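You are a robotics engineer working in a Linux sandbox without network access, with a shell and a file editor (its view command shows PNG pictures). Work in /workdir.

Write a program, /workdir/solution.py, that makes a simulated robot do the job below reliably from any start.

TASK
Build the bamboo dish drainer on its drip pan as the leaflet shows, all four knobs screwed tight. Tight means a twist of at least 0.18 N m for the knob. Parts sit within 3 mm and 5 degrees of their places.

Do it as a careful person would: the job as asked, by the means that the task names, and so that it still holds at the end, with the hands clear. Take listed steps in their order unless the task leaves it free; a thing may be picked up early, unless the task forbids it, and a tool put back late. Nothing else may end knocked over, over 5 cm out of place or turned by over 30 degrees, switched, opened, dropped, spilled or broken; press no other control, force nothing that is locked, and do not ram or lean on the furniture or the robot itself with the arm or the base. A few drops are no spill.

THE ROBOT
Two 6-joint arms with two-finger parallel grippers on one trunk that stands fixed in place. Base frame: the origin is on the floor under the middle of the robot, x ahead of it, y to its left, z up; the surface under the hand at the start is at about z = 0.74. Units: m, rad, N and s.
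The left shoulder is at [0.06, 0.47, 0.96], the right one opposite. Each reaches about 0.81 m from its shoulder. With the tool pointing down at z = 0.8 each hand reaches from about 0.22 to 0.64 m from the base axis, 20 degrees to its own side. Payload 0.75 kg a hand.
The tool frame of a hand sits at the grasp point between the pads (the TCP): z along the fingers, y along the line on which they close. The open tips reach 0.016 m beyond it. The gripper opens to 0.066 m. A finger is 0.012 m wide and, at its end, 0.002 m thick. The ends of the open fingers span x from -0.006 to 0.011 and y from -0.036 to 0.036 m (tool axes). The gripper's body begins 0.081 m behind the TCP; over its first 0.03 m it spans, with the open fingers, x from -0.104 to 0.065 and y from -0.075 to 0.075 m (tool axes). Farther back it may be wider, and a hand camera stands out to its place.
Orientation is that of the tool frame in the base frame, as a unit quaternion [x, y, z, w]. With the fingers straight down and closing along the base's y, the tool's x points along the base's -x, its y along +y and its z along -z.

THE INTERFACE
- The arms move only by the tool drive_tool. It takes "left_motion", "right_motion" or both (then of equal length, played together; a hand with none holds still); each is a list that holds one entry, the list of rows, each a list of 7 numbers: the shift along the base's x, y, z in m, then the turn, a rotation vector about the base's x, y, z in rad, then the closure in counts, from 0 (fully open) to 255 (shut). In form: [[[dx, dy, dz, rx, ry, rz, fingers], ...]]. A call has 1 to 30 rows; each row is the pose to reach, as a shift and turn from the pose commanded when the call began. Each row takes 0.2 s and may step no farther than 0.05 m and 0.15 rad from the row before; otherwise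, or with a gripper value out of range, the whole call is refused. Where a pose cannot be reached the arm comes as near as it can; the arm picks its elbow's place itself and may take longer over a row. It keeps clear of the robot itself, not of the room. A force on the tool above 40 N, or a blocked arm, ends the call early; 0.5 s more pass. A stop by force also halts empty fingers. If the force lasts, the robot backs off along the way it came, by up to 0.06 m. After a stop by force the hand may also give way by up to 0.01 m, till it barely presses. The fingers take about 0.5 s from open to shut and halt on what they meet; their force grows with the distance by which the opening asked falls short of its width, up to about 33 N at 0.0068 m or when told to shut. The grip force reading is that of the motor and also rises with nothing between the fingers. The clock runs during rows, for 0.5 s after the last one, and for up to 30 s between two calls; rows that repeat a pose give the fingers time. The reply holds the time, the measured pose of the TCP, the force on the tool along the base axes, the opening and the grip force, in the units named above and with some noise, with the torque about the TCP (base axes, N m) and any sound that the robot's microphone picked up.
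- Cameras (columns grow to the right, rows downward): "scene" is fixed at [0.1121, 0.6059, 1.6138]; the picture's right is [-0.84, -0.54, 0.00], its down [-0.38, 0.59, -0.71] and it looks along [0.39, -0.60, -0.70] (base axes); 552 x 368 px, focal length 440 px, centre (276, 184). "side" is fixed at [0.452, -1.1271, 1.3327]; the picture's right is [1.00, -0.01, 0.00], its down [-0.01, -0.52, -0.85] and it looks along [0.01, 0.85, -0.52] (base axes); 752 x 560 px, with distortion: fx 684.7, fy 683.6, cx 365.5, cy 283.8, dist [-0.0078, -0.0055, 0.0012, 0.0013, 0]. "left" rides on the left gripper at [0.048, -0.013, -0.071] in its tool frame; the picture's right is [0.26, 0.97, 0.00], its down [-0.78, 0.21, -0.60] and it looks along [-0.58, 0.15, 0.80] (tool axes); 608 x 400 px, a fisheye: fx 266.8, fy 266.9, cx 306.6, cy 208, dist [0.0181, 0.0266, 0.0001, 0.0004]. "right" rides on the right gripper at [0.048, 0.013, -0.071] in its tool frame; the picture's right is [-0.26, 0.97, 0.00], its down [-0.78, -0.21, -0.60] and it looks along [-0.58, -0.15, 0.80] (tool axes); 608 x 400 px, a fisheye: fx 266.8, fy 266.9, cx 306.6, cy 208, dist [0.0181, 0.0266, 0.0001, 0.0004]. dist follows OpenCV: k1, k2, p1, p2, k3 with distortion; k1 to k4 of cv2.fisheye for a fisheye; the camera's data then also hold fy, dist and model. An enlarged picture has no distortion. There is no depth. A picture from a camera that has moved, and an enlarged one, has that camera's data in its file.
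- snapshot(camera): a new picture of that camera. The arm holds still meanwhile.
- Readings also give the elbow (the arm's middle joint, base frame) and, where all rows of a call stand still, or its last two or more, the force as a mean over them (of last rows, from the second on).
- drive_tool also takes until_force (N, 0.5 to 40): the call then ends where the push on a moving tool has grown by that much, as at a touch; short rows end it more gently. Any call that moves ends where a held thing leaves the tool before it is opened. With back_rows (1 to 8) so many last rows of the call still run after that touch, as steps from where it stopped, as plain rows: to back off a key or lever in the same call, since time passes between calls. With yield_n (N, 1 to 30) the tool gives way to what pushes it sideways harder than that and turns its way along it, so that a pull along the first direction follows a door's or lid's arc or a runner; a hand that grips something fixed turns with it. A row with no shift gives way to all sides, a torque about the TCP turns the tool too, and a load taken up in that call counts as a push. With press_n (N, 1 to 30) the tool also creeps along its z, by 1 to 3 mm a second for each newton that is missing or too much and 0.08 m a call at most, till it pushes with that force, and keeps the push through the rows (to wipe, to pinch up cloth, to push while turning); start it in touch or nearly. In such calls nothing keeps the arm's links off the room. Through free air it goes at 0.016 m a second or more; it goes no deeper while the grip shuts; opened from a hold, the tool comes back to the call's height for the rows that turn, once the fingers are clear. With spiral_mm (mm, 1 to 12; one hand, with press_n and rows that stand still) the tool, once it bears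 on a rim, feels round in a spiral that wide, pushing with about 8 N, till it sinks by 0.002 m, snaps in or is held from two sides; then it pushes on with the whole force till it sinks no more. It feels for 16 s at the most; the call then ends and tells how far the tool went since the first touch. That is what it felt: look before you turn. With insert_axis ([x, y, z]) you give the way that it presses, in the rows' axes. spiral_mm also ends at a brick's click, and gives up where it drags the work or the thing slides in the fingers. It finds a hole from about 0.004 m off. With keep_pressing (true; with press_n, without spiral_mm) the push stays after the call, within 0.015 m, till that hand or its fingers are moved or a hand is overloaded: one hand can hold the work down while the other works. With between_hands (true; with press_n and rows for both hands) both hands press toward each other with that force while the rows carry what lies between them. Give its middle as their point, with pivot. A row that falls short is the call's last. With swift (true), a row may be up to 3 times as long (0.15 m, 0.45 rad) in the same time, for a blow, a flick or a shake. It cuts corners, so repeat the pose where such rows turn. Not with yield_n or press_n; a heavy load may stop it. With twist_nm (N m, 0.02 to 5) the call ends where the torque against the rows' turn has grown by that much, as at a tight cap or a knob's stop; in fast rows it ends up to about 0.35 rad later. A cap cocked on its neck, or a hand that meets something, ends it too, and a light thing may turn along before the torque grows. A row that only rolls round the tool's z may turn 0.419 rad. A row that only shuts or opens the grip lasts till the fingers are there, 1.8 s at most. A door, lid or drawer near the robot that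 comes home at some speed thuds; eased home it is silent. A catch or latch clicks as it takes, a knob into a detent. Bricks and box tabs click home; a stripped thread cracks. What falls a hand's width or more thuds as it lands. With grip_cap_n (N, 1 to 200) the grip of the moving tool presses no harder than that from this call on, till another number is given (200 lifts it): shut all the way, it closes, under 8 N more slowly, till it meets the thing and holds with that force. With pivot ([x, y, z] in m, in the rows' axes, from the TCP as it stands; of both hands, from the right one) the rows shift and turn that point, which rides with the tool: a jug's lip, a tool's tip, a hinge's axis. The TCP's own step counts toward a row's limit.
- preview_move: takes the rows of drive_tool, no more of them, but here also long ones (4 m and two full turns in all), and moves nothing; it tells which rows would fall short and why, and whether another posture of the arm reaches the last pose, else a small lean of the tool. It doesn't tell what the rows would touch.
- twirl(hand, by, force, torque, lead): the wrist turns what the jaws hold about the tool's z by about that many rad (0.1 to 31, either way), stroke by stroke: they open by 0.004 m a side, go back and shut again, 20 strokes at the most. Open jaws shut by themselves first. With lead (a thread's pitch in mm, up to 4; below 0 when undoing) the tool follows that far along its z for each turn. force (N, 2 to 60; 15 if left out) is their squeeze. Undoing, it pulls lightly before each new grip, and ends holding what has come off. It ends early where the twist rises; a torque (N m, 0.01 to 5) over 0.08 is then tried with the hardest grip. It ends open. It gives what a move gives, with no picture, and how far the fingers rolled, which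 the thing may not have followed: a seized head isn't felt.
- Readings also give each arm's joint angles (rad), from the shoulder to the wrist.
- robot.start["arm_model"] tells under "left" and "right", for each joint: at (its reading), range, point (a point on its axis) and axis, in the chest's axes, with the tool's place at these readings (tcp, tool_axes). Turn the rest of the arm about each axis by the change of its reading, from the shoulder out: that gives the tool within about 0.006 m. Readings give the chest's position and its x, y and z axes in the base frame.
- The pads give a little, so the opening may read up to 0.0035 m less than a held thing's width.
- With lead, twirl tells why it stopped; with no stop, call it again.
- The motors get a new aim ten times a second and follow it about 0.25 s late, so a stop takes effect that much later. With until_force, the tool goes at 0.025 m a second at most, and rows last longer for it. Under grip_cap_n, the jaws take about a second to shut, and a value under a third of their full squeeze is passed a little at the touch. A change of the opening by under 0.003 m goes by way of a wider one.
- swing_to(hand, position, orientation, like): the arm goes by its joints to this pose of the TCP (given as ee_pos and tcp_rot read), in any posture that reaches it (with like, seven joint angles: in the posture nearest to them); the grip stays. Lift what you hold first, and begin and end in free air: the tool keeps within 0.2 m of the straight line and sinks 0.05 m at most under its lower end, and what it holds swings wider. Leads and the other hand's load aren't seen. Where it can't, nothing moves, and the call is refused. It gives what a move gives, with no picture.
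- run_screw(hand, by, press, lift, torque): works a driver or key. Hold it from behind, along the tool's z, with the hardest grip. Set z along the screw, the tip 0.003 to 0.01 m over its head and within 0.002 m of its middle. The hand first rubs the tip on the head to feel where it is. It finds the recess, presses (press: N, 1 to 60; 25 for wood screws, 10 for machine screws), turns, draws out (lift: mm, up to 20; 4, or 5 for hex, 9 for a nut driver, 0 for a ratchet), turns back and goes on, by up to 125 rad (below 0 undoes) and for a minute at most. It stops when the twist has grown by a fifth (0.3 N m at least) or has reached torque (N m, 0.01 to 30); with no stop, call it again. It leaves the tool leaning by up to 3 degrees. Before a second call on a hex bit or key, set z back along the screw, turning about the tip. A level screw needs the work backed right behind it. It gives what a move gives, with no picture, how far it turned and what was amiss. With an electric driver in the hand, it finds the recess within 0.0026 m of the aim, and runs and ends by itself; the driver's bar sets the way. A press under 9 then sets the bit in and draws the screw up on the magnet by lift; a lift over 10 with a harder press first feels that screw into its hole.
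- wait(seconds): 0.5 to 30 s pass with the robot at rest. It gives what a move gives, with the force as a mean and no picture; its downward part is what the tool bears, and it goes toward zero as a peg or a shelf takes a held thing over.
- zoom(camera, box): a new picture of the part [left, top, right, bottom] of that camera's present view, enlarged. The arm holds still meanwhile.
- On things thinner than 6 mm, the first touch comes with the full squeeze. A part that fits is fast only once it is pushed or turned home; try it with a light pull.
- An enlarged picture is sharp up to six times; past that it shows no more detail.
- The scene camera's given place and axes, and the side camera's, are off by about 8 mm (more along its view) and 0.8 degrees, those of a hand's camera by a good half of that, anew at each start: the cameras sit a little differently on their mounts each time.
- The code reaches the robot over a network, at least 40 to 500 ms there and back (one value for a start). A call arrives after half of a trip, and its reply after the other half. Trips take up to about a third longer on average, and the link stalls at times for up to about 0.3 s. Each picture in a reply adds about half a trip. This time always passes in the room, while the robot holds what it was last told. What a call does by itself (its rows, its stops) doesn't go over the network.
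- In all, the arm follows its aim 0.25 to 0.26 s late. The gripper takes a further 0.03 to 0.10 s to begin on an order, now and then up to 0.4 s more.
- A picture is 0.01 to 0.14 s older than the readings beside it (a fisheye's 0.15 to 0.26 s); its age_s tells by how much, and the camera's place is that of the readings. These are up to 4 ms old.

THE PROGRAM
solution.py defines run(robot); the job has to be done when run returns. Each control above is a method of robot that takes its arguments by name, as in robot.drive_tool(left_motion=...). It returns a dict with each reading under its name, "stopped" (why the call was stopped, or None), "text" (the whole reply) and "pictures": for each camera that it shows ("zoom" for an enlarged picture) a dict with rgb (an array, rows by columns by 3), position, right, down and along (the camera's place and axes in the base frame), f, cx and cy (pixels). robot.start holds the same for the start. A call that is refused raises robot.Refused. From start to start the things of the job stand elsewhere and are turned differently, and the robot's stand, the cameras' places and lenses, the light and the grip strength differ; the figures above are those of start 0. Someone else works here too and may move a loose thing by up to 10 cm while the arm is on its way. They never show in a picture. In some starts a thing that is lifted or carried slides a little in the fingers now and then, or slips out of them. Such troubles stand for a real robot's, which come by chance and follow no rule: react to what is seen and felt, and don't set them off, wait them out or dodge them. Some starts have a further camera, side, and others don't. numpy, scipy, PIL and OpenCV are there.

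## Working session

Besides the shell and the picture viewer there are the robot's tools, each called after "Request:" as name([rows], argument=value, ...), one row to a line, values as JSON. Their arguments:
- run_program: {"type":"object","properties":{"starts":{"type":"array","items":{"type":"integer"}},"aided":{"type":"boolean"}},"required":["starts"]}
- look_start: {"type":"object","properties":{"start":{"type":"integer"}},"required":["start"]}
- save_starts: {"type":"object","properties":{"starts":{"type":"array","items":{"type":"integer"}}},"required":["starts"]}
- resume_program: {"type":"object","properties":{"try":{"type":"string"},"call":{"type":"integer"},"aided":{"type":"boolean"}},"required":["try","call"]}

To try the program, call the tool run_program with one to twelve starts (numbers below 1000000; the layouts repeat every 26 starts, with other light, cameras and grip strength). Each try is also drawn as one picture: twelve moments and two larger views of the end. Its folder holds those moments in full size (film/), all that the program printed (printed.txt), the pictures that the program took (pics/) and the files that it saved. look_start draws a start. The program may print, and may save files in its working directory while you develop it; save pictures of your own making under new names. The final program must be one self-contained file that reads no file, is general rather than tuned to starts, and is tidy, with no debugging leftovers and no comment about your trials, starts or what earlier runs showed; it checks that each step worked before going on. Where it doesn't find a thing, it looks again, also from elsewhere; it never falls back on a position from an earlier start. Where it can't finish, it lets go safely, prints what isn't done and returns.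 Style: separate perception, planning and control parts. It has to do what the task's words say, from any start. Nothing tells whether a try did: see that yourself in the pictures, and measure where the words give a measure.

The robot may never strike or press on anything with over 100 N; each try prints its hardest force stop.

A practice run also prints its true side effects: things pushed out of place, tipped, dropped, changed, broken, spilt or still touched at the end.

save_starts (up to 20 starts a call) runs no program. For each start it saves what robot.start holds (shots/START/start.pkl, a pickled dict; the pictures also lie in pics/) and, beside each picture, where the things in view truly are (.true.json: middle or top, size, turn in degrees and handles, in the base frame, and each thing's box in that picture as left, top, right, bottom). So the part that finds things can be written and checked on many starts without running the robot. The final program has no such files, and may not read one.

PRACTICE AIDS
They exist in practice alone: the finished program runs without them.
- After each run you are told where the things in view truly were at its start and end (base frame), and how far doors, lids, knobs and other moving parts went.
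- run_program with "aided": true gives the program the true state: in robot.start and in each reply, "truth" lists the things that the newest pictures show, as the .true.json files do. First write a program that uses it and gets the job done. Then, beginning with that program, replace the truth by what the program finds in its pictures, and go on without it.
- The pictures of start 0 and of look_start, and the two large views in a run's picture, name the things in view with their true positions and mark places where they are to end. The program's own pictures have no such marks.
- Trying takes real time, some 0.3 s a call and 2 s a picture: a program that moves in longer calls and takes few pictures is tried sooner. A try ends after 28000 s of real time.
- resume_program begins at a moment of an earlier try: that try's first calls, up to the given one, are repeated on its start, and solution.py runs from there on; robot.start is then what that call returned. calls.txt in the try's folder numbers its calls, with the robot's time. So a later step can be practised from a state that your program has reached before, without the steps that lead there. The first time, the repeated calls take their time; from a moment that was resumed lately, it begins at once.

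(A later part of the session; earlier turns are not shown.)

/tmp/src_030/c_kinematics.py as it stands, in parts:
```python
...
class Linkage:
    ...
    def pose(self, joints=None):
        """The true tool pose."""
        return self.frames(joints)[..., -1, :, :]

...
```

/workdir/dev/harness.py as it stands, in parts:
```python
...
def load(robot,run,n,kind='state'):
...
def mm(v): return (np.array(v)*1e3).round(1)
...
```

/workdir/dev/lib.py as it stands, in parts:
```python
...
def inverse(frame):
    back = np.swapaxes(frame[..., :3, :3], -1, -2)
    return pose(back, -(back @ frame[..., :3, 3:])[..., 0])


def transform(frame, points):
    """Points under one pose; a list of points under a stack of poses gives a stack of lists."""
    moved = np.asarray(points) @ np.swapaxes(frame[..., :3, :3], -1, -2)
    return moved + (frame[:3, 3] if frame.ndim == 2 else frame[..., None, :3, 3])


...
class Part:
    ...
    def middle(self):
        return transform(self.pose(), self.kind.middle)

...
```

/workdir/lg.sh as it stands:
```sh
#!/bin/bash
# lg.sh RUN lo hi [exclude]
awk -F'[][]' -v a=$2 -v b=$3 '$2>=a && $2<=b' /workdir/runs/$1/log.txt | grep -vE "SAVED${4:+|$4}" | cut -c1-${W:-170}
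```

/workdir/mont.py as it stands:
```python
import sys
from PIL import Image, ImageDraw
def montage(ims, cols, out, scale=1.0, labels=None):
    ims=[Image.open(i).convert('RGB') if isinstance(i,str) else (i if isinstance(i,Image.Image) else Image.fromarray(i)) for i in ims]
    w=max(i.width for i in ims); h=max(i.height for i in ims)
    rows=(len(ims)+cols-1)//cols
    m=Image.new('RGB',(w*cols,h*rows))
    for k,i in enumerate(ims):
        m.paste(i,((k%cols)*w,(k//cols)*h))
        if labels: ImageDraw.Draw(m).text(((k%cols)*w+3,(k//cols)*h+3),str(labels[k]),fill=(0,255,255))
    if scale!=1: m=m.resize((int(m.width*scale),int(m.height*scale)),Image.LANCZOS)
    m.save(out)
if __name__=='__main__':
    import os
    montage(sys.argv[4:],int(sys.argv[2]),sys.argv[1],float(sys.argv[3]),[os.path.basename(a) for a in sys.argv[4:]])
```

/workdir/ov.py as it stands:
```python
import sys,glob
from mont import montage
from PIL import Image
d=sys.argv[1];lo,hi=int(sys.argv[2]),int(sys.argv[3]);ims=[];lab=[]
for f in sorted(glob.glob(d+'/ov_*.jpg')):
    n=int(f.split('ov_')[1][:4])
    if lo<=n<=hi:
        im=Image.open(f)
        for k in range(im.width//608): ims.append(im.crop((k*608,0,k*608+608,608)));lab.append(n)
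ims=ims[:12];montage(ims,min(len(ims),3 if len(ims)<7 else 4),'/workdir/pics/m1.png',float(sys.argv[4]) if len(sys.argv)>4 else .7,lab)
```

```bash
cd /workdir; python3 ov.py runs/030_start7 470 487 0.6
```

```text
(no output)
```

View /workdir/pics/m1.png

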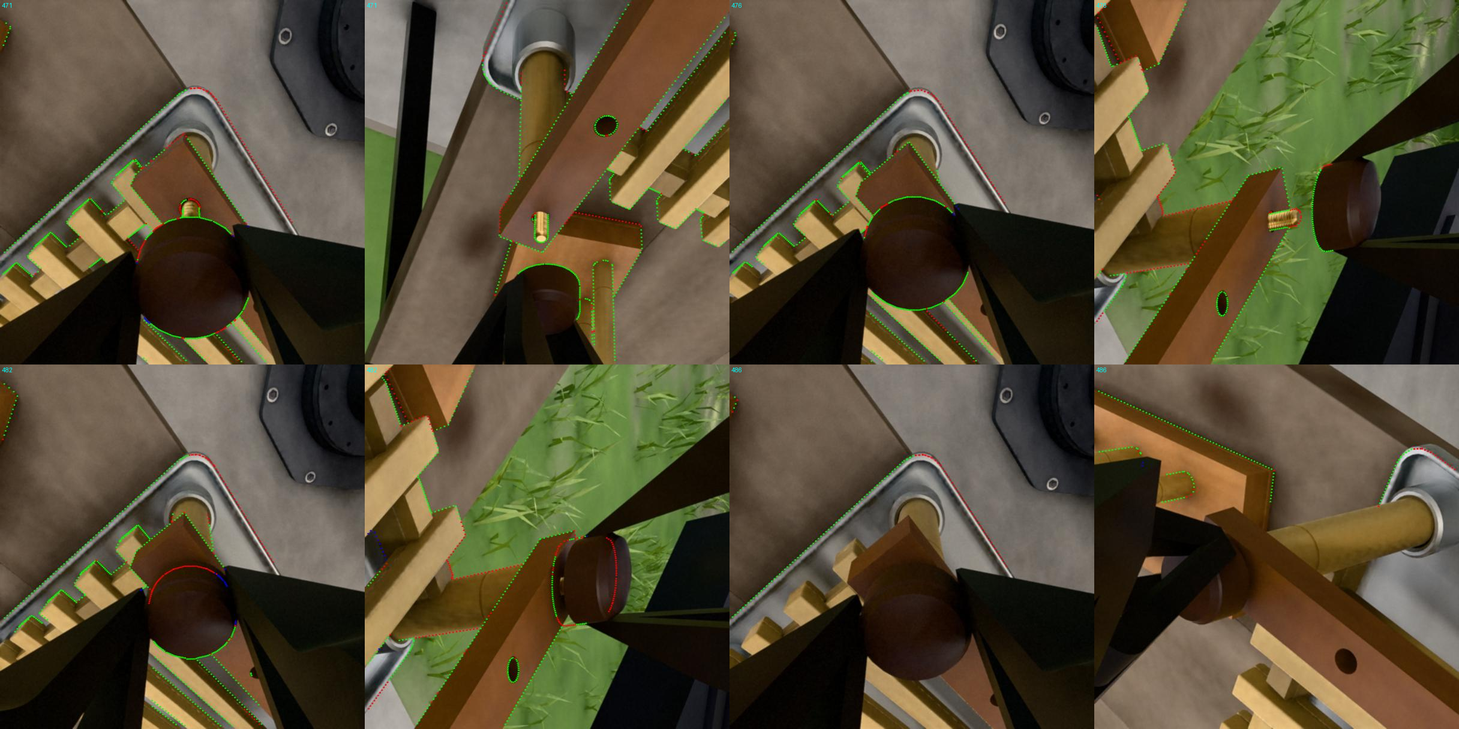

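```bash
cd /workdir; ./lg.sh 030_start5 436 470 "stops so"; python3 ov.py runs/030_start5 449 460 0.45
```

```text
[436]    lowered to 29.5 [-0.4 0.8 30.3 -0.5 0.4 29.8] [-2.6 0.3 1.7]
[437]    lowered to 28.5 [-0.2 0.2 26.5 -0.3 -0.6 26.3] [-4.6 0.0 2.0]
[438]    lowered to 22 [-0.0 0.1 22.7 -0.0 -0.7 23.1] [-3.0 -2.0 1.3]
[439]    lowered to 16.12 [-0.9 0.1 15.7 -0.9 -0.6 16.7] [-4.8 -1.6 1.0]
[440]    lowered to 10.25 [0.0 0.4 9.8 -0.0 -0.3 10.2] [-3.0 -1.3 2.4]
[441]    lowered to 4.375 [0.4 0.5 3.9 0.4 -0.1 4.9] [-4.6 -0.8 3.6]
[442]    lowered to -1.5 [0.1 0.4 1.0 0.1 -0.2 0.7] [-4.4 0.0 5.4]
[444]    look pa:62/18 ra:203/86 ra:22/100 fr:70/94 fr:50/51e40 sl:81/93 sl:211/81 sl:201/87 sl:76/97 sl:184/76
[444]    sighted: in hand [0.4 -0.4 1.0 12.6 -2.8 -2.8] doubt 0.52 off [-0.5 0.3 0.4 -0.5 -0.6 -0.6]
[448]     recapture drip pan 1178/63
[448]     recapture four-peg rail 220/27
[448]     recapture four-peg rail 187/72
[448]     recapture four-peg rail 187/70
[448]    look ra:182/73 ra:29/57e13 fr:89/57 fr:49/45e26 sl:79/95 sl:200/78 sl:198/94 sl:78/94 sl:194/77
[448]    seated four-peg rail [-6.9 -1.3 56.4 -0.2 -0.6 1.6] [-241.8 -78.4]
[451]     recapture drip pan 2064/2
[451]     recapture four-peg rail 303/1
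[451]    look pa:93/0e1 ra:301/1e1 ra:96/0e4 fr:113/2e4 fr:155/0e4 sl:197/1e9 sl:251/2e2 sl:362/2e3 sl:262/1e4 sl:323/3e3
[451]    seated four-peg rail [-4.2 -0.7 39.6 -0.9 -0.7 1.0] [-170.3 -55.1]
[454]     recapture drip pan 1686/1
[454]     recapture four-peg rail 308/1
[454]    look pa:91/0e1 bl:26/29e17 ra:320/1e1 ra:158/0e2 fr:82/2e14 fr:137/2e8 sl:140/2 sl:141/3e2 sl:280/1e3 sl:233/3e4 sl:204/2e2
[454]    seated four-peg rail [-2.6 -0.4 27.7 -1.0 -0.6 0.7] [-119.5 -38.6]
[454] SETBACK the drip pan is not where it was
[456] CALL drive_tool None ['heard: thud']
[459]    look kn:35/100 kn:45/69 kn:31/100 kn:38/48
[459]     hunt drip pan 0.30 1337/80 [382.6 -70.8 752.4] 158 [-0.0 0.0 1.0]
[459]     hunt drip pan 0.30 1329/85 [382.5 -71.1 752.9] 158 [-0.0 0.0 1.0]
[459]     hunt drip pan 0.29 1330/83 [382.7 -70.5 753.2] 158 [0.0 -0.0 1.0]
[463]    look pa:204/54e18 ra:139/42e24 ra:349/90 fr:90/86 fr:142/88 sl:145/98 sl:104/82 sl:205/87 sl:193/97 sl:128/92 kn:32/87 kn:36/100
[463]    inspected [22.3 0.9 0.7 0.4 0.5 0.4 0.6 0.7 1.1]
[465]    look pa:125/44e5 ra:154/70 ra:256/98 fr:89/95 fr:90/87 sl:155/94 sl:134/84 sl:292/95 sl:243/97 sl:205/71
[465]    seated four-peg rail [-0.4 1.5 0.7 -0.5 1.3 0.1] [-9.8 -17.9]
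[465] OP pick knob (0.38,0.06,-125) L0/45 t 713 real 785 cpu 102
[467]     recapture knob 200/42
[467]    look pa:49/0 kn:192/44
[467] SETBACK the knob doesn't look as it should
```

View /workdir/pics/m1.png

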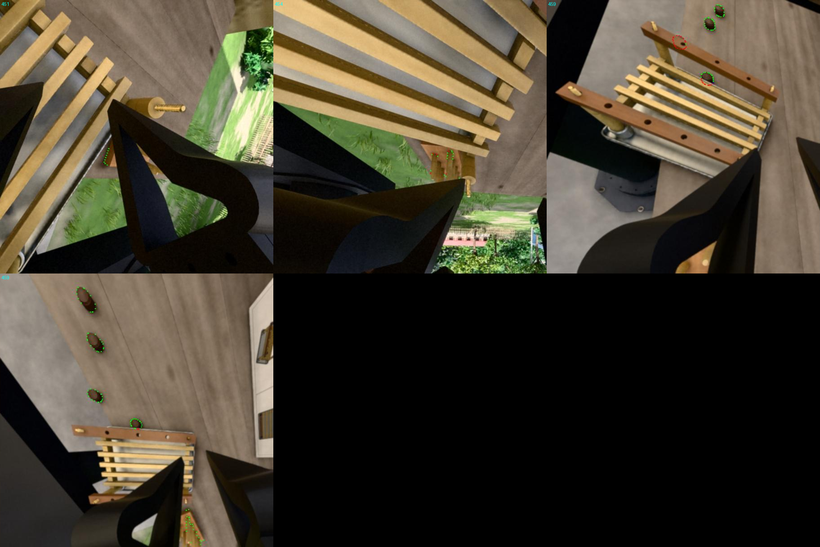

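```bash
cd /workdir; cat src/e_space.py; sed -n 1,330p src/f_grasps.py
```

```text
# ======================================================================================
# Planning: room to move
# ======================================================================================

FINGER_CLOUD, HAND_CLOUD = cloud([FINGER], 0.007), cloud(HAND, 0.018)


def hand_cloud(gap):
    finger = FINGER_CLOUD + Y * gap / 2
    return np.vstack([finger, finger * (1, -1, 1), HAND_CLOUD])


def hand_balls(gap):
    """Centres and radii of balls that cover the hand."""
    fingers = [(2, side * (gap / MM / 2 + y), z, radius) for side in (-1, 1)
               for y, z, radius in ((2, 10, 7), (6, -4, 13), (10, -22, 20), (13, -50, 28))]
    balls = np.array(fingers + [(0, -55, -85, 32), (0, 0, -85, 32), (0, 55, -85, 32), (42, 0, -85, 33), (-95, 0, -116, 40),
                                (-55, 0, -116, 40), (-5, 0, -125, 45), (-5, 0, -175, 45)]) * MM
    return balls[:, :3], balls[:, 3]


class Space:
    """Tells where an arm, with its load, has room: above the relief and away from the other arm."""

    def __init__(self, scene, linkage, ahead=()):
        self.linkage = linkage
        self.loads = {each: np.zeros((0, 3)) for each in scene.linkages}
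        carried = [part for part in scene.parts if part.parent in scene.linkages]
        self.loads.update({part.parent: transform(part.local, part.kind.cloud) for part in carried})
        self.points = np.vstack([hand_cloud(linkage.gap), self.loads[linkage]])
        self.relief = Relief(scene.solids(carried) + scene.fixtures + scene.unknown_ground())
        other = scene.other(linkage)
        self.other_balls = self.balls(other, np.array([other.joints, *ahead]))

    def balls(self, linkage, postures):
        frames = linkage.frames(postures)
        (centres, radii), load = hand_balls(linkage.gap), self.loads[linkage][::5]
        forearm = np.linspace(frames[:, 2, :3, 3], frames[:, 3, :3, 3], 7, axis=1)
        return (np.concatenate([transform(frames[:, -1], np.vstack([centres, load])), forearm], 1),
                np.r_[radii, [0.003] * len(load), [0.05] * 7])

    def separation(self, postures):
        (centres, radii), (other_centres, other_radii) = self.balls(self.linkage, postures), self.other_balls
        apart = cdist(centres.reshape(-1, 3), other_centres.reshape(-1, 3)) - np.tile(other_radii, len(other_centres))
        return (apart.min(1).reshape(len(postures), -1) - radii).min(1)

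    def clearance(self, postures):
        above = self.relief.clearance(transform(self.linkage.pose(postures), self.points), 1)
        return np.minimum(above, self.separation(postures))

    def headroom(self, tool, least):
        """The least height above a pose at which the hand and its load are free to travel, as far as it is in reach."""
        heights = np.arange(least, 0.16, 0.005)
        tools = shift(np.outer(heights, Z)) @ tool
        last = np.r_[self.linkage.slack(tools[1:]) < -0.2, True]
        return heights[np.argmax(last | (self.relief.clearance(transform(tools, self.points), 1) > 0.008))]

    def raised(self, joints, height):
        """The posture with the hand so much higher, and drawn in as far as the arm's length demands."""
        tool = self.linkage.pose(joints)
        wrist = transform(tool, -WRIST_TO_TOOL * Z) - self.linkage.shoulder
        spare = np.sqrt(max(max(length(wrist), 0.595) ** 2 - (wrist[2] + height) ** 2, 0.04)) - length(wrist[:2])
        return self.linkage.solve(shift(height * Z + min(spare, 0) * unit(wrist * (1, 1, 0))) @ tool)

    def detours(self, start, goal):
        """Lists of postures by way of which a path may lead, the plainest first."""
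        def ends(heights):
            return [np.clip(self.raised(joints, height), np.minimum(JOINT_LOW, joints), np.maximum(JOINT_HIGH, joints))
                    for joints, height in zip((start, goal), heights)]

        yield from map(ends, sorted(itertools.product((0, 0.04, 0.08, 0.14, 0.22), repeat=2), key=sum))
        chance = np.random.default_rng(0)
        for spread in np.linspace(0.2, 0.8, 80):
            first, last = ends(chance.uniform(0, 0.15, 2))
            middle = (first + last) / 2 + chance.normal(0, spread, 6) * (0.5, 0.5, 0.5, 1, 1, 1) - (0, spread / 2, 0, 0, 0, 0)
            yield [first, np.clip(middle, JOINT_LOW, JOINT_HIGH), last]

    def path(self, goal):
        """A clear path of postures from where the arm is to the goal, or None."""
        start = self.linkage.joints
        best = -0.012, None
        for detour in self.detours(start, goal) if self.separation(goal[None])[0] > -0.005 else ():
            path = np.vstack([start] + [
                np.linspace(a, b, int((abs(a - b) / (0.03, 0.03, 0.04, 0.08, 0.08, 0.1)).max() + 1.99))[1:]
                for a, b in itertools.pairwise([start, *detour, goal])] + [goal])
            places, room = self.linkage.pose(path)[:, :3, 3], self.clearance(path)
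            wanted = np.minimum(*(room[end] + length(places - places[end]) / 4 for end in (0, -1)))
            spare = (room - np.minimum(wanted - 0.003, 0.02)).min()
            if spare > best[0]:
                best = spare, path[1:]
            if spare > 0:
                break
        return best[1]


# ======================================================================================
# Planning: where to look from
# ======================================================================================

LENS_FOCAL, LENS_CENTRE, LENS_SIZE = 270.0, np.array([305.0, 204.0]), np.array([608, 400])


def lens_pixels(cameras, points):
    """Roughly where points show in a hand camera's fisheye picture."""
    local = transform(inverse(cameras), points)
    angles = np.arctan2(length(local[..., :2]), local[..., 2])
    return LENS_CENTRE + LENS_FOCAL * angles[..., None] * unit(local[..., :2])


def outlooks(linkage, count=20000):
    """A stock of postures in which the hand is over the table."""
    postures = np.random.default_rng(0).uniform((-0.6, -0.7, 0.55, -1.5, 0.35, -2.8), (1.35, 1.1, 2.4, 1.5, 2.0, 2.8), (count, 6))
    postures[:, 0] *= -linkage.side
    tools = linkage.pose(postures)
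    return postures[(abs(tools[:, 2, 3] - TABLE - 0.24) < 0.16) & (tools[:, 0, 3] > 0.24) & (tools[:, 2, 2] < -0.1)]


def visible(linkage, postures, points, solids):
    """The camera's places in these postures, and which of the points it sees from each."""
    tools = linkage.pose(postures)
    cameras = tools @ linkage.mount()
    eyes, lens = cameras[:, :3, 3], linkage.mount()[:3, 3]
    shown = length((lens_pixels(cameras, points) - LENS_CENTRE) / (240, 175)) < 1
    fingers = [(solid, inverse(linkage.pose()) @ frame) for solid, frame in linkage.solids(None, linkage.gap, True)]
    shown[shown] = cast(fingers, lens, transform(inverse(tools), points)[shown] - lens)[0] > 1
    for point, column in zip(points, shown.T):
        column[column.copy()] = cast(solids, point, eyes[column] - point)[0] > 1
    return eyes, shown


def viewpoints(space, postures, points, solids, earlier, steep):
    """Clear postures, best first, for locating the points, given the camera places of earlier looks.

    A point counts as seen where the sine of the camera's elevation is above steep.
    """
    def information(eyes):
        rays = points - np.reshape(eyes, (-1, 1, 3))
        across = np.eye(3) - unit(rays)[..., None] * unit(rays)[..., None, :]
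        return across / np.maximum(length(rays), 0.17)[..., None, None] ** 2

    linkage = space.linkage
    postures = np.vstack([linkage.joints, postures])
    eyes, shown = visible(linkage, postures, points, solids)
    shown &= unit(eyes[:, None] - points)[..., 2] > steep
    total = information(eyes) * shown[..., None, None] + information(earlier).sum(0) + 1.5 * np.eye(3)
    doubt = np.sqrt(np.diagonal(np.linalg.inv(total), axis1=2, axis2=3) @ (1, 1, 0.5)).mean(1)
    cost = np.log(doubt) + 0.04 * abs(postures - linkage.joints).max(1)
    for index in np.argsort(cost)[:300]:
        if shown[index].any() and space.clearance(postures[index, None])[0] > 0.035:
            yield postures[index]
# ======================================================================================
# Planning: grasps
# ======================================================================================

OPENING = 0.012
APPROACH = 0.045


def grasps_at(point, facing, depth, width, tilts, cost=0.0):
    """(tool pose, width, cost) of grasps about a point, given in millimetres.

    Untilted, they come down the z axis of facing and close along its y axis; the tips reach depth below the point.
    """
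    result = []
    for tilt, flip in itertools.product(np.radians(tilts), (0, np.pi)):
        beyond = np.clip((depth - 4.5 * abs(np.sin(tilt))) / max(np.cos(tilt), 0.1), 0, depth) * MM
        tool = (shift(np.array(point) * MM) @ facing @ turn(Y, np.pi + tilt) @ turn(Z, flip)
                @ shift([-FINGER_MIDDLE * bool(tilt), 0, beyond - FINGER_TIP]))
        result.append((tool, width * MM, cost + tilt ** 2))
    return result


class Grasps:
    """Ways to hold a part: for each, the tool's poses in the part's frame, one for each of the part's spins."""

    def __init__(self, spins, grasps):
        tools, self.widths, self.costs = map(np.array, zip(*grasps))
        self.tools = spins @ tools[:, None]

    @cached_property
    def balls(self):
        return np.concatenate([transform(tools, hand_balls(width + OPENING)[0])
                               for tools, width in zip(self.tools, self.widths)])

    @cached_property
    def mutual_room(self):
        return self.leave_room(self)

    def leave_room(self, others):
        """Which of these grasps leave room for which of the others, by a second hand."""
        radii = hand_balls(0)[1]
        free = np.ones((len(self.balls), len(others.balls)), bool)
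        for a, b in itertools.product(range(len(radii)), repeat=2):
            free &= cdist(self.balls[:, a], others.balls[:, b]) > 1.3 * (radii[a] + radii[b])
        return free


def bar_grasps(width, height):
    result = []
    for x, quarter in itertools.product(range(0, 91, 30), range(4)):
        across, down = (height, width) if quarter % 2 else (width, height)
        result += grasps_at((x, 0, height / 2), turn(X, quarter * np.pi / 2), down / 2 - 2.5, across,
                            range(-36, 37, 12), (x / 80) ** 2)
    return result


def frame_grasps():
    result = []
    for roll in (-12, 0, 12):
        result += grasps_at((SOCKET_Y, 0, 70), turn(Z, np.radians(90 + roll)), 8 - abs(roll) / 6, 20,
                            (-60, -52, -45, 45, 52, 60), abs(roll) / 12)
    for x, side in itertools.product((15, 45), (-1, 1)):
        result += grasps_at((x, 0, 43), turn(X, side * np.pi / 2), 7, 20.5, range(-36, 37, 12), x / 100)
    return result


def peg_grasps(height):
    return (grasps_at((0, 0, height - 22), np.eye(4), 8, 13, (0, 15, 30))
            + grasps_at((0, 0, height - 22), np.eye(4), 4.6, 13, (45, 55, 65, 90))
            + grasps_at((0, 0, 22), np.eye(4), 4.6, 13, (90, 120), 0.5))


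def knob_grasps():
    return (grasps_at((0, 0, 8), np.eye(4), 5, 27.8, (0, 18, 36, 45))
            + grasps_at((0, 0, 7), turn(X, np.pi), 5, 27.8, (0, 18, 36, 45)))


GRASPS = {kind: Grasps(kind.spins, grasps) for kind, grasps in (
    (FRAME, frame_grasps()), (SLAT, bar_grasps(12, 16)), (LONG_RAIL, bar_grasps(22, 14)),
    (SHORT_RAIL, bar_grasps(22, 14)), (KNOB, knob_grasps()), (LONG_PEG, peg_grasps(113)), (SHORT_PEG, peg_grasps(78)))}


def hand_is_clear(relief, tools, width, allowance=0.0):
    points = hand_cloud(width + OPENING)
    wide = (points[:, 2] < -0.06).astype(int)
    return np.concatenate([relief.clearance(transform(some, points), wide)
                           for some in np.array_split(tools, len(tools) // 500 + 1)]) > -allowance


def strain(linkage, tools, allowance=0.0):
    """A cost for working at these tool poses, which grows near the joints' limits and is infinite out of reach."""
    costs = np.full(tools.shape[:-2], np.inf)
    near = length(tools[..., :3, 3] - WRIST_TO_TOOL * tools[..., :3, 2] - linkage.shoulder) < 0.61
    near &= tools[..., 2, 2] < 0.1
    slack = np.minimum(linkage.slack(tools[near]), linkage.slack(shift(APPROACH * Z) @ tools[near]))
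    costs[near] = np.where(slack > -allowance, 0.6 * np.exp(-np.maximum(slack, 0) / 0.12), np.inf)
    return costs


def grasp_costs(linkage, relief, frames, grasps, lenient=False):
    """The cost of each grasp and spin on a part in each of the poses, infinite where it can't be made."""
    tools = frames[:, None, None] @ grasps.tools
    costs = strain(linkage, tools, 0.045 * lenient)
    for width in np.unique(grasps.widths):
        chosen = np.isfinite(costs) & (grasps.widths == width)[:, None]
        costs[chosen] += np.where(hand_is_clear(relief, tools[chosen], width, 0.0025 * lenient), 0, np.inf)
    return costs + grasps.costs[:, None] / 2


def unfit_to_seat(kind, grasps):
    """A knob can only be screwed on by a hand that holds it along its axis."""
    tools = grasps.tools[:, 0]
    askew = (tools[:, 2, 2] > -0.995) | (length(tools[:, :2, 3] + 0.01 * tools[:, :2, 2]) > 0.003)
    return np.where(askew & (kind is KNOB), np.inf, 0)[:, None]


def least(costs, mishaps=0):
    """The least of an array of costs, and its index. Mishaps add some chance, so that a bad choice isn't repeated."""
    costs = costs + np.random.default_rng(mishaps).uniform(0.2, 0.6, costs.shape) * min(mishaps, 4)
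    return (costs.min(), np.unravel_index(costs.argmin(), costs.shape)) if costs.size else (np.inf, None)


# ======================================================================================
# Planning: how a part gets to its goal
# ======================================================================================

REGRASP_COST, HANDOVER_COST, SLIDE_COST, CLEARING_COST = 2.0, 2.0, 2.5, 1.0


@dataclass
class Hold:
    """A hand's grasp: the tool's pose in the part's frame, and the width between the fingers."""
    linkage: Linkage
    tool: np.ndarray
    width: float


@dataclass
class Leg:
    """Where a held part is carried next: to one of the goals, to the other hand's hold, or else onto the table."""
    cost: float
    frame: np.ndarray = None
    goal: int = None
    taker: Hold = None


def on_table(scene, points, margin):
    low, high = scene.table
    return ((points[..., :2] > low + margin) & (points[..., :2] < high - (0, margin))).all((-1, -2))


def table_spots(scene, relief, kind, count=160):
    """Poses in which a part can be put aside."""
    low, high = scene.table
    frames = flat_pose(*(scattered(60000) * (*(high - low), 2 * np.pi) + (*low, 0)).T) @ kind.rests[0]
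    frames = frames[on_table(scene, transform(frames, kind.bounds), 0.035)]
    for points in (kind.samples[:8], kind.cloud[::2]):
        shadows = transform(frames, points) * (1, 1, 0) + (TABLE + 0.007) * Z
        frames = frames[relief.clearance(shadows, 1) > 0][:10 * count]
    return frames[:count]


def rail_spots(scene, kind):
    """Poses in which a knob can wait on a fitted rail for the other hand."""
    rails = [part for part in scene.parts if part.seat and part.kind in RAILS and kind is KNOB]
    return np.reshape([scene.pan.pose() @ shift([x * MM, rail.local[1, 3], DECK * MM])
                       for rail in rails for x in range(-70, 71, 10)], (-1, 4, 4))


def meeting_poses(scene, kind):
    """Poses above the table, midway between the arms, in which a part can change hands."""
    cube = pose(Rotation.create_group("O").as_matrix())
    turns = np.concatenate([turn(axis, np.pi / 4) @ cube for axis in (0 * X, X, Y, Z)]) @ shift(-kind.middle)
    x = max(scene.table[0, 0] + 0.09, 0.38)
    return np.concatenate([shift([x, 0, TABLE + height]) @ turns for height in (0.17, 0.28)])


class Router:
    """Finds the cheapest way of a part to one of its goal poses: in one grasp, or regrasped on the table or in the air."""

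    def __init__(self, scene, part, goals, fees, seating):
        self.scene, self.part, self.goals, self.seating = scene, part, goals, seating
        self.fees = np.reshape(fees, (-1, 1, 1))
        self.grasps = GRASPS[part.kind]
        self.relief = Relief(scene.solids([part]) + scene.fixtures)
        self.to_go = {linkage: self.goal_costs(linkage, self.grasps).min((0, 2), initial=np.inf)
                      for linkage in scene.linkages}
        self.spots = self.meetings = self.from_spots = self.from_meetings = None

    def goal_costs(self, linkage, grasps, lenient=False):
        costs = grasp_costs(linkage, self.relief, self.goals, grasps, lenient) + self.fees
        return costs + unfit_to_seat(self.part.kind, grasps) if self.seating else costs

    def allow_regrasps(self):
        hands, kind = self.scene.linkages, self.part.kind
        self.spots = np.concatenate([table_spots(self.scene, self.relief, kind), rail_spots(self.scene, kind)])
        self.meetings = meeting_poses(self.scene, kind)
        at_spots, at_meetings = ({hand: grasp_costs(hand, self.relief, frames, self.grasps) for hand in hands}
                                 for frames in (self.spots, self.meetings))
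        for _ in range(3):
            self.from_spots = REGRASP_COST + length((self.spots[:, :3, 3] - self.part.middle()) * (0.7, 0.7, 3)) + np.min(
                [(at_spots[hand].min(2) + self.to_go[hand]).min(1) for hand in hands], 0)
            self.from_meetings = {hand: at_meetings[hand] + self.to_go[hand][:, None] + HANDOVER_COST
                                  + self.meetings[:, 2, 3, None, None] - TABLE for hand in hands}
            for hand in hands:
                by_table = (at_spots[hand].min(2) + self.from_spots[:, None]).min(0, initial=np.inf)
                by_air = (at_meetings[hand] + self.takeovers(hand, self.grasps, self.grasps.mutual_room)).min((0, 2))
                self.to_go[hand] = np.min([self.to_go[hand], by_table, by_air], 0)

    def takeovers(self, giver, grasps, room):
        """For each meeting and grasp of the giver, the least cost from there on for the other hand."""
        onward = self.from_meetings[self.scene.other(giver)].reshape(len(self.meetings), -1)
        costs = [np.where(room[:, np.isfinite(row)], row[np.isfinite(row)], np.inf).min(1, initial=np.inf)
                 for row in onward]
        return np.reshape(costs, (-1, *grasps.tools.shape[:2]))

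    def pick(self, lenient):
        """The cost of the whole way, and the hold with which it begins."""
        best = np.inf, None
        for linkage in self.scene.linkages:
            costs = grasp_costs(linkage, self.relief, self.part.pose()[None], self.grasps, lenient)[0]
            cost, index = least(costs + self.to_go[linkage][:, None], self.part.mishaps)
            if cost < best[0]:
                best = cost, Hold(linkage, self.grasps.tools[index], self.grasps.widths[index[0]])
        return best

    def leg(self):
        """The next leg for the part as it now sits in the hand."""
        hand, spins, mishaps = self.part.parent, self.part.kind.spins, self.part.mishaps
        held = Grasps(spins, [(inverse(self.part.local), hand.gap + 0.0015, 0)])
        cost, index = least(self.goal_costs(hand, held, True), mishaps)
        if np.isfinite(cost):
            return Leg(cost, self.goals[index[0]] @ spins[index[2]], goal=index[0])
        if self.spots is None:
            self.allow_regrasps()
        best = Leg(np.inf)
        at_spots, at_meetings = (grasp_costs(hand, self.relief, frames, held, True) for frames in (self.spots, self.meetings))
        cost, index = least(at_spots + self.from_spots[:, None, None], mishaps)
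        if cost < best.cost:
            best = Leg(cost, self.spots[index[0]] @ spins[index[2]])
        room, taker = held.leave_room(self.grasps), self.scene.other(hand)
        cost, index = least(at_meetings + self.takeovers(hand, held, room), mishaps)
        if cost < best.cost:
            onward = self.from_meetings[taker][index[0]]
            _, grasp = least(np.where(room[index[2]].reshape(onward.shape), onward, np.inf))
            hold = Hold(taker, inverse(spins[index[2]]) @ self.grasps.tools[grasp], self.grasps.widths[grasp[0]])
            best = Leg(cost, self.meetings[index[0]] @ spins[index[2]], taker=hold)
        return best


@dataclass
class Fitting:
    """A part on its way into a seat; local is its ideal pose on the pan."""
    scene: Scene
    part: Part
    seat: Seat
    local: np.ndarray

    @classmethod
    def of_seated(cls, scene, part):
        return cls(scene, part, part.seat, part.ideal())

    def goal(self):
        """Where the part must go to mate with the bearing parts as they truly stand."""
        base = levelled(self.scene.pan.pose())
        keys = transform(base @ self.local, self.seat.keys) + self.seat.entry * Z
        bearers = [part for part in self.scene.parts if part.seat and part.kind is self.seat.bearer]
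        mates = keys.copy()
        for mate in mates if bearers else ():
            bearer = min(bearers, key=lambda part: length(part.middle() - mate))
            mate[:2] = transform(bearer.pose() @ inverse(base @ bearer.ideal()), mate)[:2]
        yaw = np.cross(unit(keys[-1] - keys[0]), unit(mates[-1] - mates[0]))[2]
        return displaced(base @ self.local, np.r_[(mates - keys).mean(0), yaw * Z])

    def tool(self, height):
        return shift(height * Z) @ self.goal() @ inverse(self.part.local)

    def mates(self):
        return transform(self.goal(), self.seat.keys) + self.seat.entry * Z

    def offsets(self):
        return transform(self.part.pose(), self.seat.keys) - transform(self.goal(), self.seat.keys)

    def is_feasible(self):
        linkage, tool = self.part.parent, self.tool(self.depth())[None]
        relief = Relief(self.scene.solids([self.part]))
        return np.isfinite(strain(linkage, tool, 0.1)[0]) and hand_is_clear(relief, tool, linkage.gap, 0.004)[0]

    def depth(self):
        """How high above its place the part is due to rest: a knob goes no farther than its thread until it is turned."""
        return THREAD * MM * (self.part.kind is KNOB and not self.part.tight)

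    def has_entered(self):
        offsets = self.offsets()
        heights = offsets[:, 2] - self.depth()
        return (heights.min() < 0.0025 and heights.max() < max(self.seat.entry - self.depth(), 0.005) / 2
                and length(offsets[:, :2].mean(0)) < 0.0035)

    def is_home(self):
        offsets = self.offsets()
        return (-0.004 < offsets[:, 2].min() and offsets[:, 2].max() < 0.0024 + self.depth()
                and length(offsets[:, :2]).max() < 0.004 and length(self.part.pose()[:2, 2]) < 0.15)

    def area(self):
        """Points that span what a picture of the fitting should show."""
        around = np.array(box((-0.03, 0.03), (-0.03, 0.03), (-0.04, 0)))
        return np.vstack([transform(self.part.pose(), self.part.kind.bounds), *(mate + around for mate in self.mates())])


def screwing_tool(fitting, linkage):
    """The upright tool over a knob's stud, its tips just clear of the rail and its wrist wound right back."""
    joints = linkage.solve(pose(rotation(np.pi * Y), fitting.goal()[:3, 3] + (FINGER_TIP + 0.0045) * Z))
    return linkage.pose(np.r_[joints[:5], JOINT_LOW[5]])


def screwing_hand(scene, knob):
    """The hand that best reaches a knob on its stud, or None."""
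    costs = [strain(linkage, pose(rotation(np.pi * Y), knob.middle() + 0.012 * Z) @ KNOB.spins, 0.1).min()
             for linkage in scene.linkages]
    return scene.linkages[np.argmin(costs)] if np.isfinite(min(costs)) else None


def seating_router(scene, part, seats):
    """Goals of the wrong kind cost infinitely much."""
    goals = scene.pan.pose() @ np.array([seat.local for seat in seats])
    return Router(scene, part, goals, [0 if seat.kind is part.kind else np.inf for seat in seats], True)


def rack_before(kind, station):
    """Roomy solids for what will stand on the pan by the time that a kind of part is due."""
```

```bash
cd /workdir; sed -n '145,153p' runs/030_start7/calls.txt | cut -c1-420; ls runs/030_start7 | grep -v "^ov_\|^look_\|^state_\|^views_"; python3 ov.py runs/030_start7 145 156 0.7
```

```text
145 269.8 s drive_tool
146 270.1 s zoom
147 271.6 s drive_tool
148 272.8 s drive_tool
149 274.1 s drive_tool
150 275.1 s drive_tool
151 276.5 s drive_tool
152 277.7 s drive_tool
153 279.6 s drive_tool
calls.txt
film
film.png
log.txt
pics
printed.txt
solution.py
times.txt
```

View /workdir/pics/m1.png

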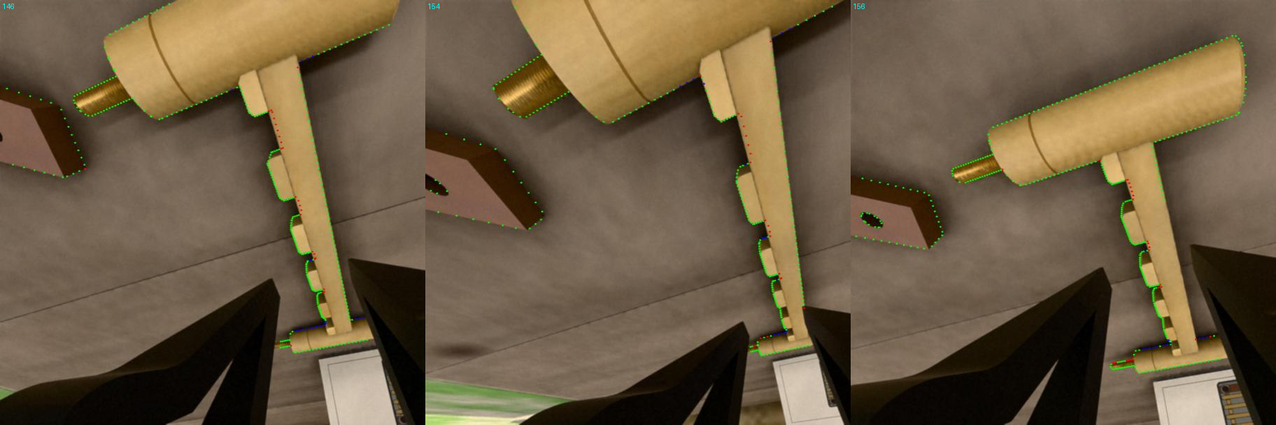

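```bash
cd /workdir; cat src/c_kinematics.py; cd dev; ls ../runs/030_start7/state_1[45]*; timeout 100 python3 - <<'E'
from harness import *
np.set_printoptions(precision=3,suppress=True)
for n,k in((146,'look'),(151,'state'),(154,'look')):
    job,_=load(None,'030_start7',n,k);a=job.hands.arms[0]
    print(n,a.linkage.joints,a.linkage.pose()[:3,3],a.force,a.linkage.gap,a.closure)
    f=[p for p in job.scene.parts if p.kind is FRAME and not p.seat][0];print(mm(transform(inverse(f.pose()),a.linkage.pose()[:3,3])), mm(f.middle()))
E
```

```text
# ======================================================================================
# The robot's kinematics
# ======================================================================================

UPPER_ARM, FOREARM, WRIST_TO_TOOL = np.array([0.06, 0.0, 0.3]), 0.3, 0.1997
FINGER_TIP, FINGER_MIDDLE, FULL_OPENING = 0.016, 0.0025, 0.066
JOINT_LOW = np.array([-2.0, -1.2, 0.5, -1.9, 0.3, -2.9])
JOINT_HIGH = np.array([2.0, 1.17, 2.7, 1.9, 2.1, 2.9])
CAMERA_MOUNTS = {
    "left": pose(rotation([-0.5438, -0.4183, 1.2639]), [0.0479, -0.0127, -0.0715]),
    "right": pose(rotation([-0.4479, -0.5825, 1.7596]), [0.0480, 0.0127, -0.0708]),
}
FINGER = Solid(box((-2, 7), (0, 2), (16,)) + box((-25, 30), (3, 24), (-42,)) + box((-17, 22), (4, 25), (-75,)), "robot")
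HAND = [Solid(corners, "robot") for corners in (
    box((-20, 22), (-75, 75), (-97, -74)), box((20, 65), (-24, 24), (-96, -73)),
    box((-118, -40), (-25, 25), (-138, -95)), box((-40, 25), (-27, 27), (-222, -86)))]
LINK = Solid(box((-28, 28), (-32, 32), (-20, 320)), "robot")


class Linkage:
    """An arm's geometry, with the errors of its readings as far as they have been learnt.

    The errors are six joint offsets, a twist of the shoulder and a twist of the camera's mount.
    """

    SPREAD = np.r_[0.015, 0.02, 0.02, 0.04, 0.04, 0.06, [0.004] * 3, 0.004, 0.004, 1e-4, [0.005] * 3, [0.006] * 3]

    def __init__(self, name, shoulder):
        self.name, self.shoulder = name, np.array(shoulder)
        self.side = np.sign(shoulder[1])
        self.errors = np.zeros(18)
        self.slots = None
        self.joints, self.gap = np.zeros(6), FULL_OPENING

    @staticmethod
    def chain(base, joints):
        """The frames of the six joints and of the tool, for a posture or a stack of them."""
        turns = rotation(np.array([Z, Y, Y, Z, Y, Z]) * joints[..., None])
        links = np.moveaxis(pose(turns, [0 * Z, 0 * Z, UPPER_ARM, FOREARM * Z, 0 * Z, 0 * Z]), -3, 0)
        return np.stack(list(itertools.accumulate([base, *links, shift(WRIST_TO_TOOL * Z)], np.matmul))[1:], -3)

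    @staticmethod
    def axes(frames):
        return frames[np.arange(6), :3, [2, 1, 1, 2, 1, 2]]

    @staticmethod
    def angles(base, tools):
        """Joint angles, elbow up, for a tool pose or a stack of them; beyond reach the elbow is straight."""
        local = inverse(base) @ tools
        wrist = local[..., :3, 3] - WRIST_TO_TOOL * local[..., :3, 2]
        upper, crook = length(UPPER_ARM), np.arctan2(UPPER_ARM[0], UPPER_ARM[2])
        bend = np.arccos(np.clip((length(wrist) ** 2 - upper ** 2 - FOREARM ** 2) / (2 * upper * FOREARM), -1, 1))
        waist = np.arctan2(wrist[..., 1], wrist[..., 0])
        lean = (np.arctan2(length(wrist[..., :2]), wrist[..., 2])
                - np.arctan2(FOREARM * np.sin(bend), upper + FOREARM * np.cos(bend)))
        cw, sw, cp, sp = np.cos(waist), np.sin(waist), np.cos(lean + bend), np.sin(lean + bend)
        forearm = np.stack([cw * cp, sw * cp, -sp, -sw, cw, 0 * cw, cw * sp, sw * sp, cp], -1)
        m = forearm.reshape(waist.shape + (3, 3)) @ local[..., :3, :3]
        return np.stack([waist, lean - crook, bend + crook, np.arctan2(m[..., 1, 2], m[..., 0, 2]),
                         np.arccos(np.clip(m[..., 2, 2], -1, 1)), np.arctan2(m[..., 2, 1], -m[..., 2, 0])], -1)

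    def read_pose(self, joints):
        """The tool pose as the robot itself reckons it."""
        return self.chain(shift(self.shoulder), joints)[..., -1, :, :]

    def read_joints(self, tool):
        return self.angles(shift(self.shoulder), tool)

    def base(self):
        return shift(self.shoulder) @ small_pose(self.errors[6:12])

    def mount(self):
        return CAMERA_MOUNTS[self.name] @ small_pose(self.errors[12:])

    def frames(self, joints=None):
        return self.chain(self.base(), (self.joints if joints is None else joints) + self.errors[:6])

    def pose(self, joints=None):
        """The true tool pose."""
        return self.frames(joints)[..., -1, :, :]

    def solve(self, tools):
        """The joint readings at which the tool truly has these poses."""
        return self.angles(self.base(), tools) - self.errors[:6]

    def slack(self, tools):
        """How far the joints stay within their working range; below zero a pose is out of reach."""
        joints = self.solve(tools)
        return np.minimum(joints - JOINT_LOW, JOINT_HIGH - joints).min(-1)

    def jacobian(self, joints):
        frames = self.frames(joints)
        axes = self.axes(frames)
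        return np.vstack([np.cross(axes, frames[-1, :3, 3] - frames[:6, :3, 3]).T, axes.T])

    def twists(self, size, joints=None):
        """How the tool moves, as a twist in the base frame, with each of the estimator's unknowns."""
        frames = self.frames(joints)
        axes = self.axes(frames)
        result = np.zeros((6, size))
        result[:, self.slots[:6]] = np.vstack([np.cross(frames[:6, :3, 3], axes).T, axes.T])
        result[:, self.slots[6:12]] = adjoint(self.base())
        return result

    def solids(self, joints, gap, fingers_only=False):
        """The arm as a list of (solid, pose)."""
        frames = self.frames(joints)
        finger = shift(Y * gap / 2)
        mirror = shift(2 * FINGER_MIDDLE * X) @ turn(Z, np.pi)
        result = [(FINGER, frames[-1] @ finger), (FINGER, frames[-1] @ mirror @ finger)]
        if not fingers_only:
            result += [(solid, frames[-1]) for solid in HAND] + [(LINK, frames[2]), (LINK, frames[1])]
        return result
../runs/030_start7/state_144.pkl
../runs/030_start7/state_151.pkl
../runs/030_start7/state_154.pkl
146 [ 0.271  0.904  0.989 -0.102  1.03   0.259] [ 0.64  -0.327  0.808] [-8.3 -1.7  0.6] 0.0327 128
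[-15.9  57.6  44.7] [ 656.  -338.8  750. ]
151 [ 0.276  0.967  0.994 -0.1    0.928  0.267] [ 0.647 -0.321  0.773] [-2.2 -0.5  4.9] 0.0324 128
[-9.2 22.5 38.7] [ 655.8 -338.9  750. ]
154 [ 0.297  0.785  1.274 -0.227  0.667  0.379] [ 0.64  -0.323  0.807] [ 9.1  2.6 -3.2] 0.0327 128
[-15.5  56.7  41.2] [ 655.8 -338.9  750. ]
```

```bash
cd /workdir; ./lg.sh 030_start18 636 652 "hunt"; echo; ./lg.sh 030_start18 753 812 "look|CALL"; echo;  ./lg.sh 030_start5 630 668 "look|CALL"
```

```text
[637]    look pa:29/97 ra:339/85 fr:141/89 sl:209/100 sl:46/100 kn:248/76
[637]    seated knob [-0.0 0.2 6.3] [-8.2 -2.3]
[637] OP screw knob (0.50,0.12,-22) left t 1157 real 1098 cpu 97
[640]    look pa:85/96 ra:165/76 fr:30/64 sl:60/98 sl:36/100 sl:86/95 kn:176/90
[642]    look pa:79/92 ra:160/83 fr:23/62 sl:37/92 sl:66/85 kn:167/78
[645]    stroke False False 0.018 0.027 2.891 [0.1 -0.1 6.3] [-1.3 -0.4 19.2] [-7.6 5.5 1.3]
[647]     recapture drip pan 494/12
[647]    look pa:76/13e28 ra:153/0e2 fr:36/6e17 sl:32/35e5 sl:72/48e5 kn:124/0e1
[647] SETBACK the drip pan is not where it was
[652]    look kn:22/100
[652] OP screw knob (0.53,0.14,-20) left t 1191 real 1134 cpu 103

[753]    seated knob [0.0 0.1 6.5] [0.5 -7.9]
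[753] OP screw knob (0.50,-0.13,90) right t 1380 real 1326 cpu 110
[764]    stroke False False 0.05125 0.0259 2.884 [-0.3 -0.1 6.3] [0.4 1.2 20.9] [-5.8 -5.2 0.4]
[769]    stroke False False 0.04008 0.0259 2.893 [-0.2 -0.0 5.5] [0.2 0.4 18.4] [4.4 3.8 -0.2]
[772]    stroke False False 0.02289 0.0259 2.885 [-0.1 0.0 4.8] [-0.5 -0.1 21.1] [-5.0 -4.7 0.3]
[776]    stroke False False 0.04088 0.0259 2.877 [0.0 -0.1 4.0] [0.0 0.2 18.7] [2.0 1.1 1.2]
[779]    stroke False False -0.005581 0.026 2.883 [0.1 -0.1 3.2] [0.1 0.6 20.5] [-1.6 -1.8 0.3]
[784]    stroke True False -0.05924 0.0259 0.5486 [-0.1 -0.1 2.4] [0.9 -0.1 16.7] [-1.7 -0.9 0.0]
[786]     recapture drip pan 469/86
[792]    stroke False False -0.003081 0 -2.4 [0.0 -0.2 1.9] [0.8 -0.4 21.5] [4.0 3.7 1.4]
[796]     recapture drip pan 687/15
[796]     recapture drip pan 632/96
[796]    seated knob [0.0 0.2 1.6] [-6.5 0.2]
[796] SETBACK a knob hasn't come tight
[796] OP screw knob (0.46,-0.15,84) right t 1486 real 1432 cpu 113
[802]    stroke False False 0.07536 0.0261 2.88 [-0.0 0.0 1.3] [0.1 -0.2 21.9] [-2.4 -3.0 2.3]
[808]    stroke True False 0.02635 0.0243 -2.55 [0.2 -0.2 0.6] [3.8 -1.3 21.1] [3.2 2.4 -0.1]

[632]    stroke False False 0.04189 0.026 2.894 [0.4 0.2 1.5] [0.7 1.8 20.3] [0.8 2.6 -0.4]
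[637]    stroke True False -0.1595 0.026 0.811 [0.4 0.1 0.6] [0.2 1.1 20.8] [0.1 0.0 1.9]
[642]    stroke False False 0.0628 0.0263 -2.41 [0.0 0.2 -0.3] [1.1 0.2 21.1] [0.1 -0.2 -0.3]
[649]    stroke True False 0.07575 0.0218 -2.621 [0.4 0.1 -0.3] [3.9 0.4 21.4] [2.4 3.1 1.5]
[653]     recapture drip pan 636/66
[653]    seated knob [0.7 0.1 -0.2] [-0.4 -0.6]
[653] SETBACK a knob hasn't come tight
[653] OP screw knob (0.23,-0.12,92) right t 1074 real 1137 cpu 124
[659]    stroke True False -0.04226 0.0241 -2.644 [0.1 0.1 -0.2] [3.2 -0.4 22.7] [1.4 -0.7 -0.5]
[664]    stroke False True -0.04831 0.026 -2.671 [0.3 0.2 -0.4] [-0.7 -0.2 19.9] [0.8 1.8 1.2]
[668]    seated knob [0.7 -0.0 -0.1] [0.2 -1.9]
[668] OP pick knob (0.38,0.06,-79) L2/18 t 1096 real 1162 cpu 126
```

```bash
cd /workdir; python3 mont.py pics/m1.png 4 0.7 runs/030_start18/ov_064[0-9].jpg runs/030_start18/ov_078[0-9].jpg runs/030_start5/ov_053[0-9].jpg; ls runs/030_start18/ov_064[0-9].jpg runs/030_start18/ov_078[0-9].jpg runs/030_start5/ov_053[0-9].jpg
```

```text
runs/030_start18/ov_0640.jpg
runs/030_start18/ov_0642.jpg
runs/030_start18/ov_0647.jpg
runs/030_start18/ov_0781.jpg
runs/030_start18/ov_0786.jpg
runs/030_start5/ov_0532.jpg
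runs/030_start5/ov_0537.jpg
```

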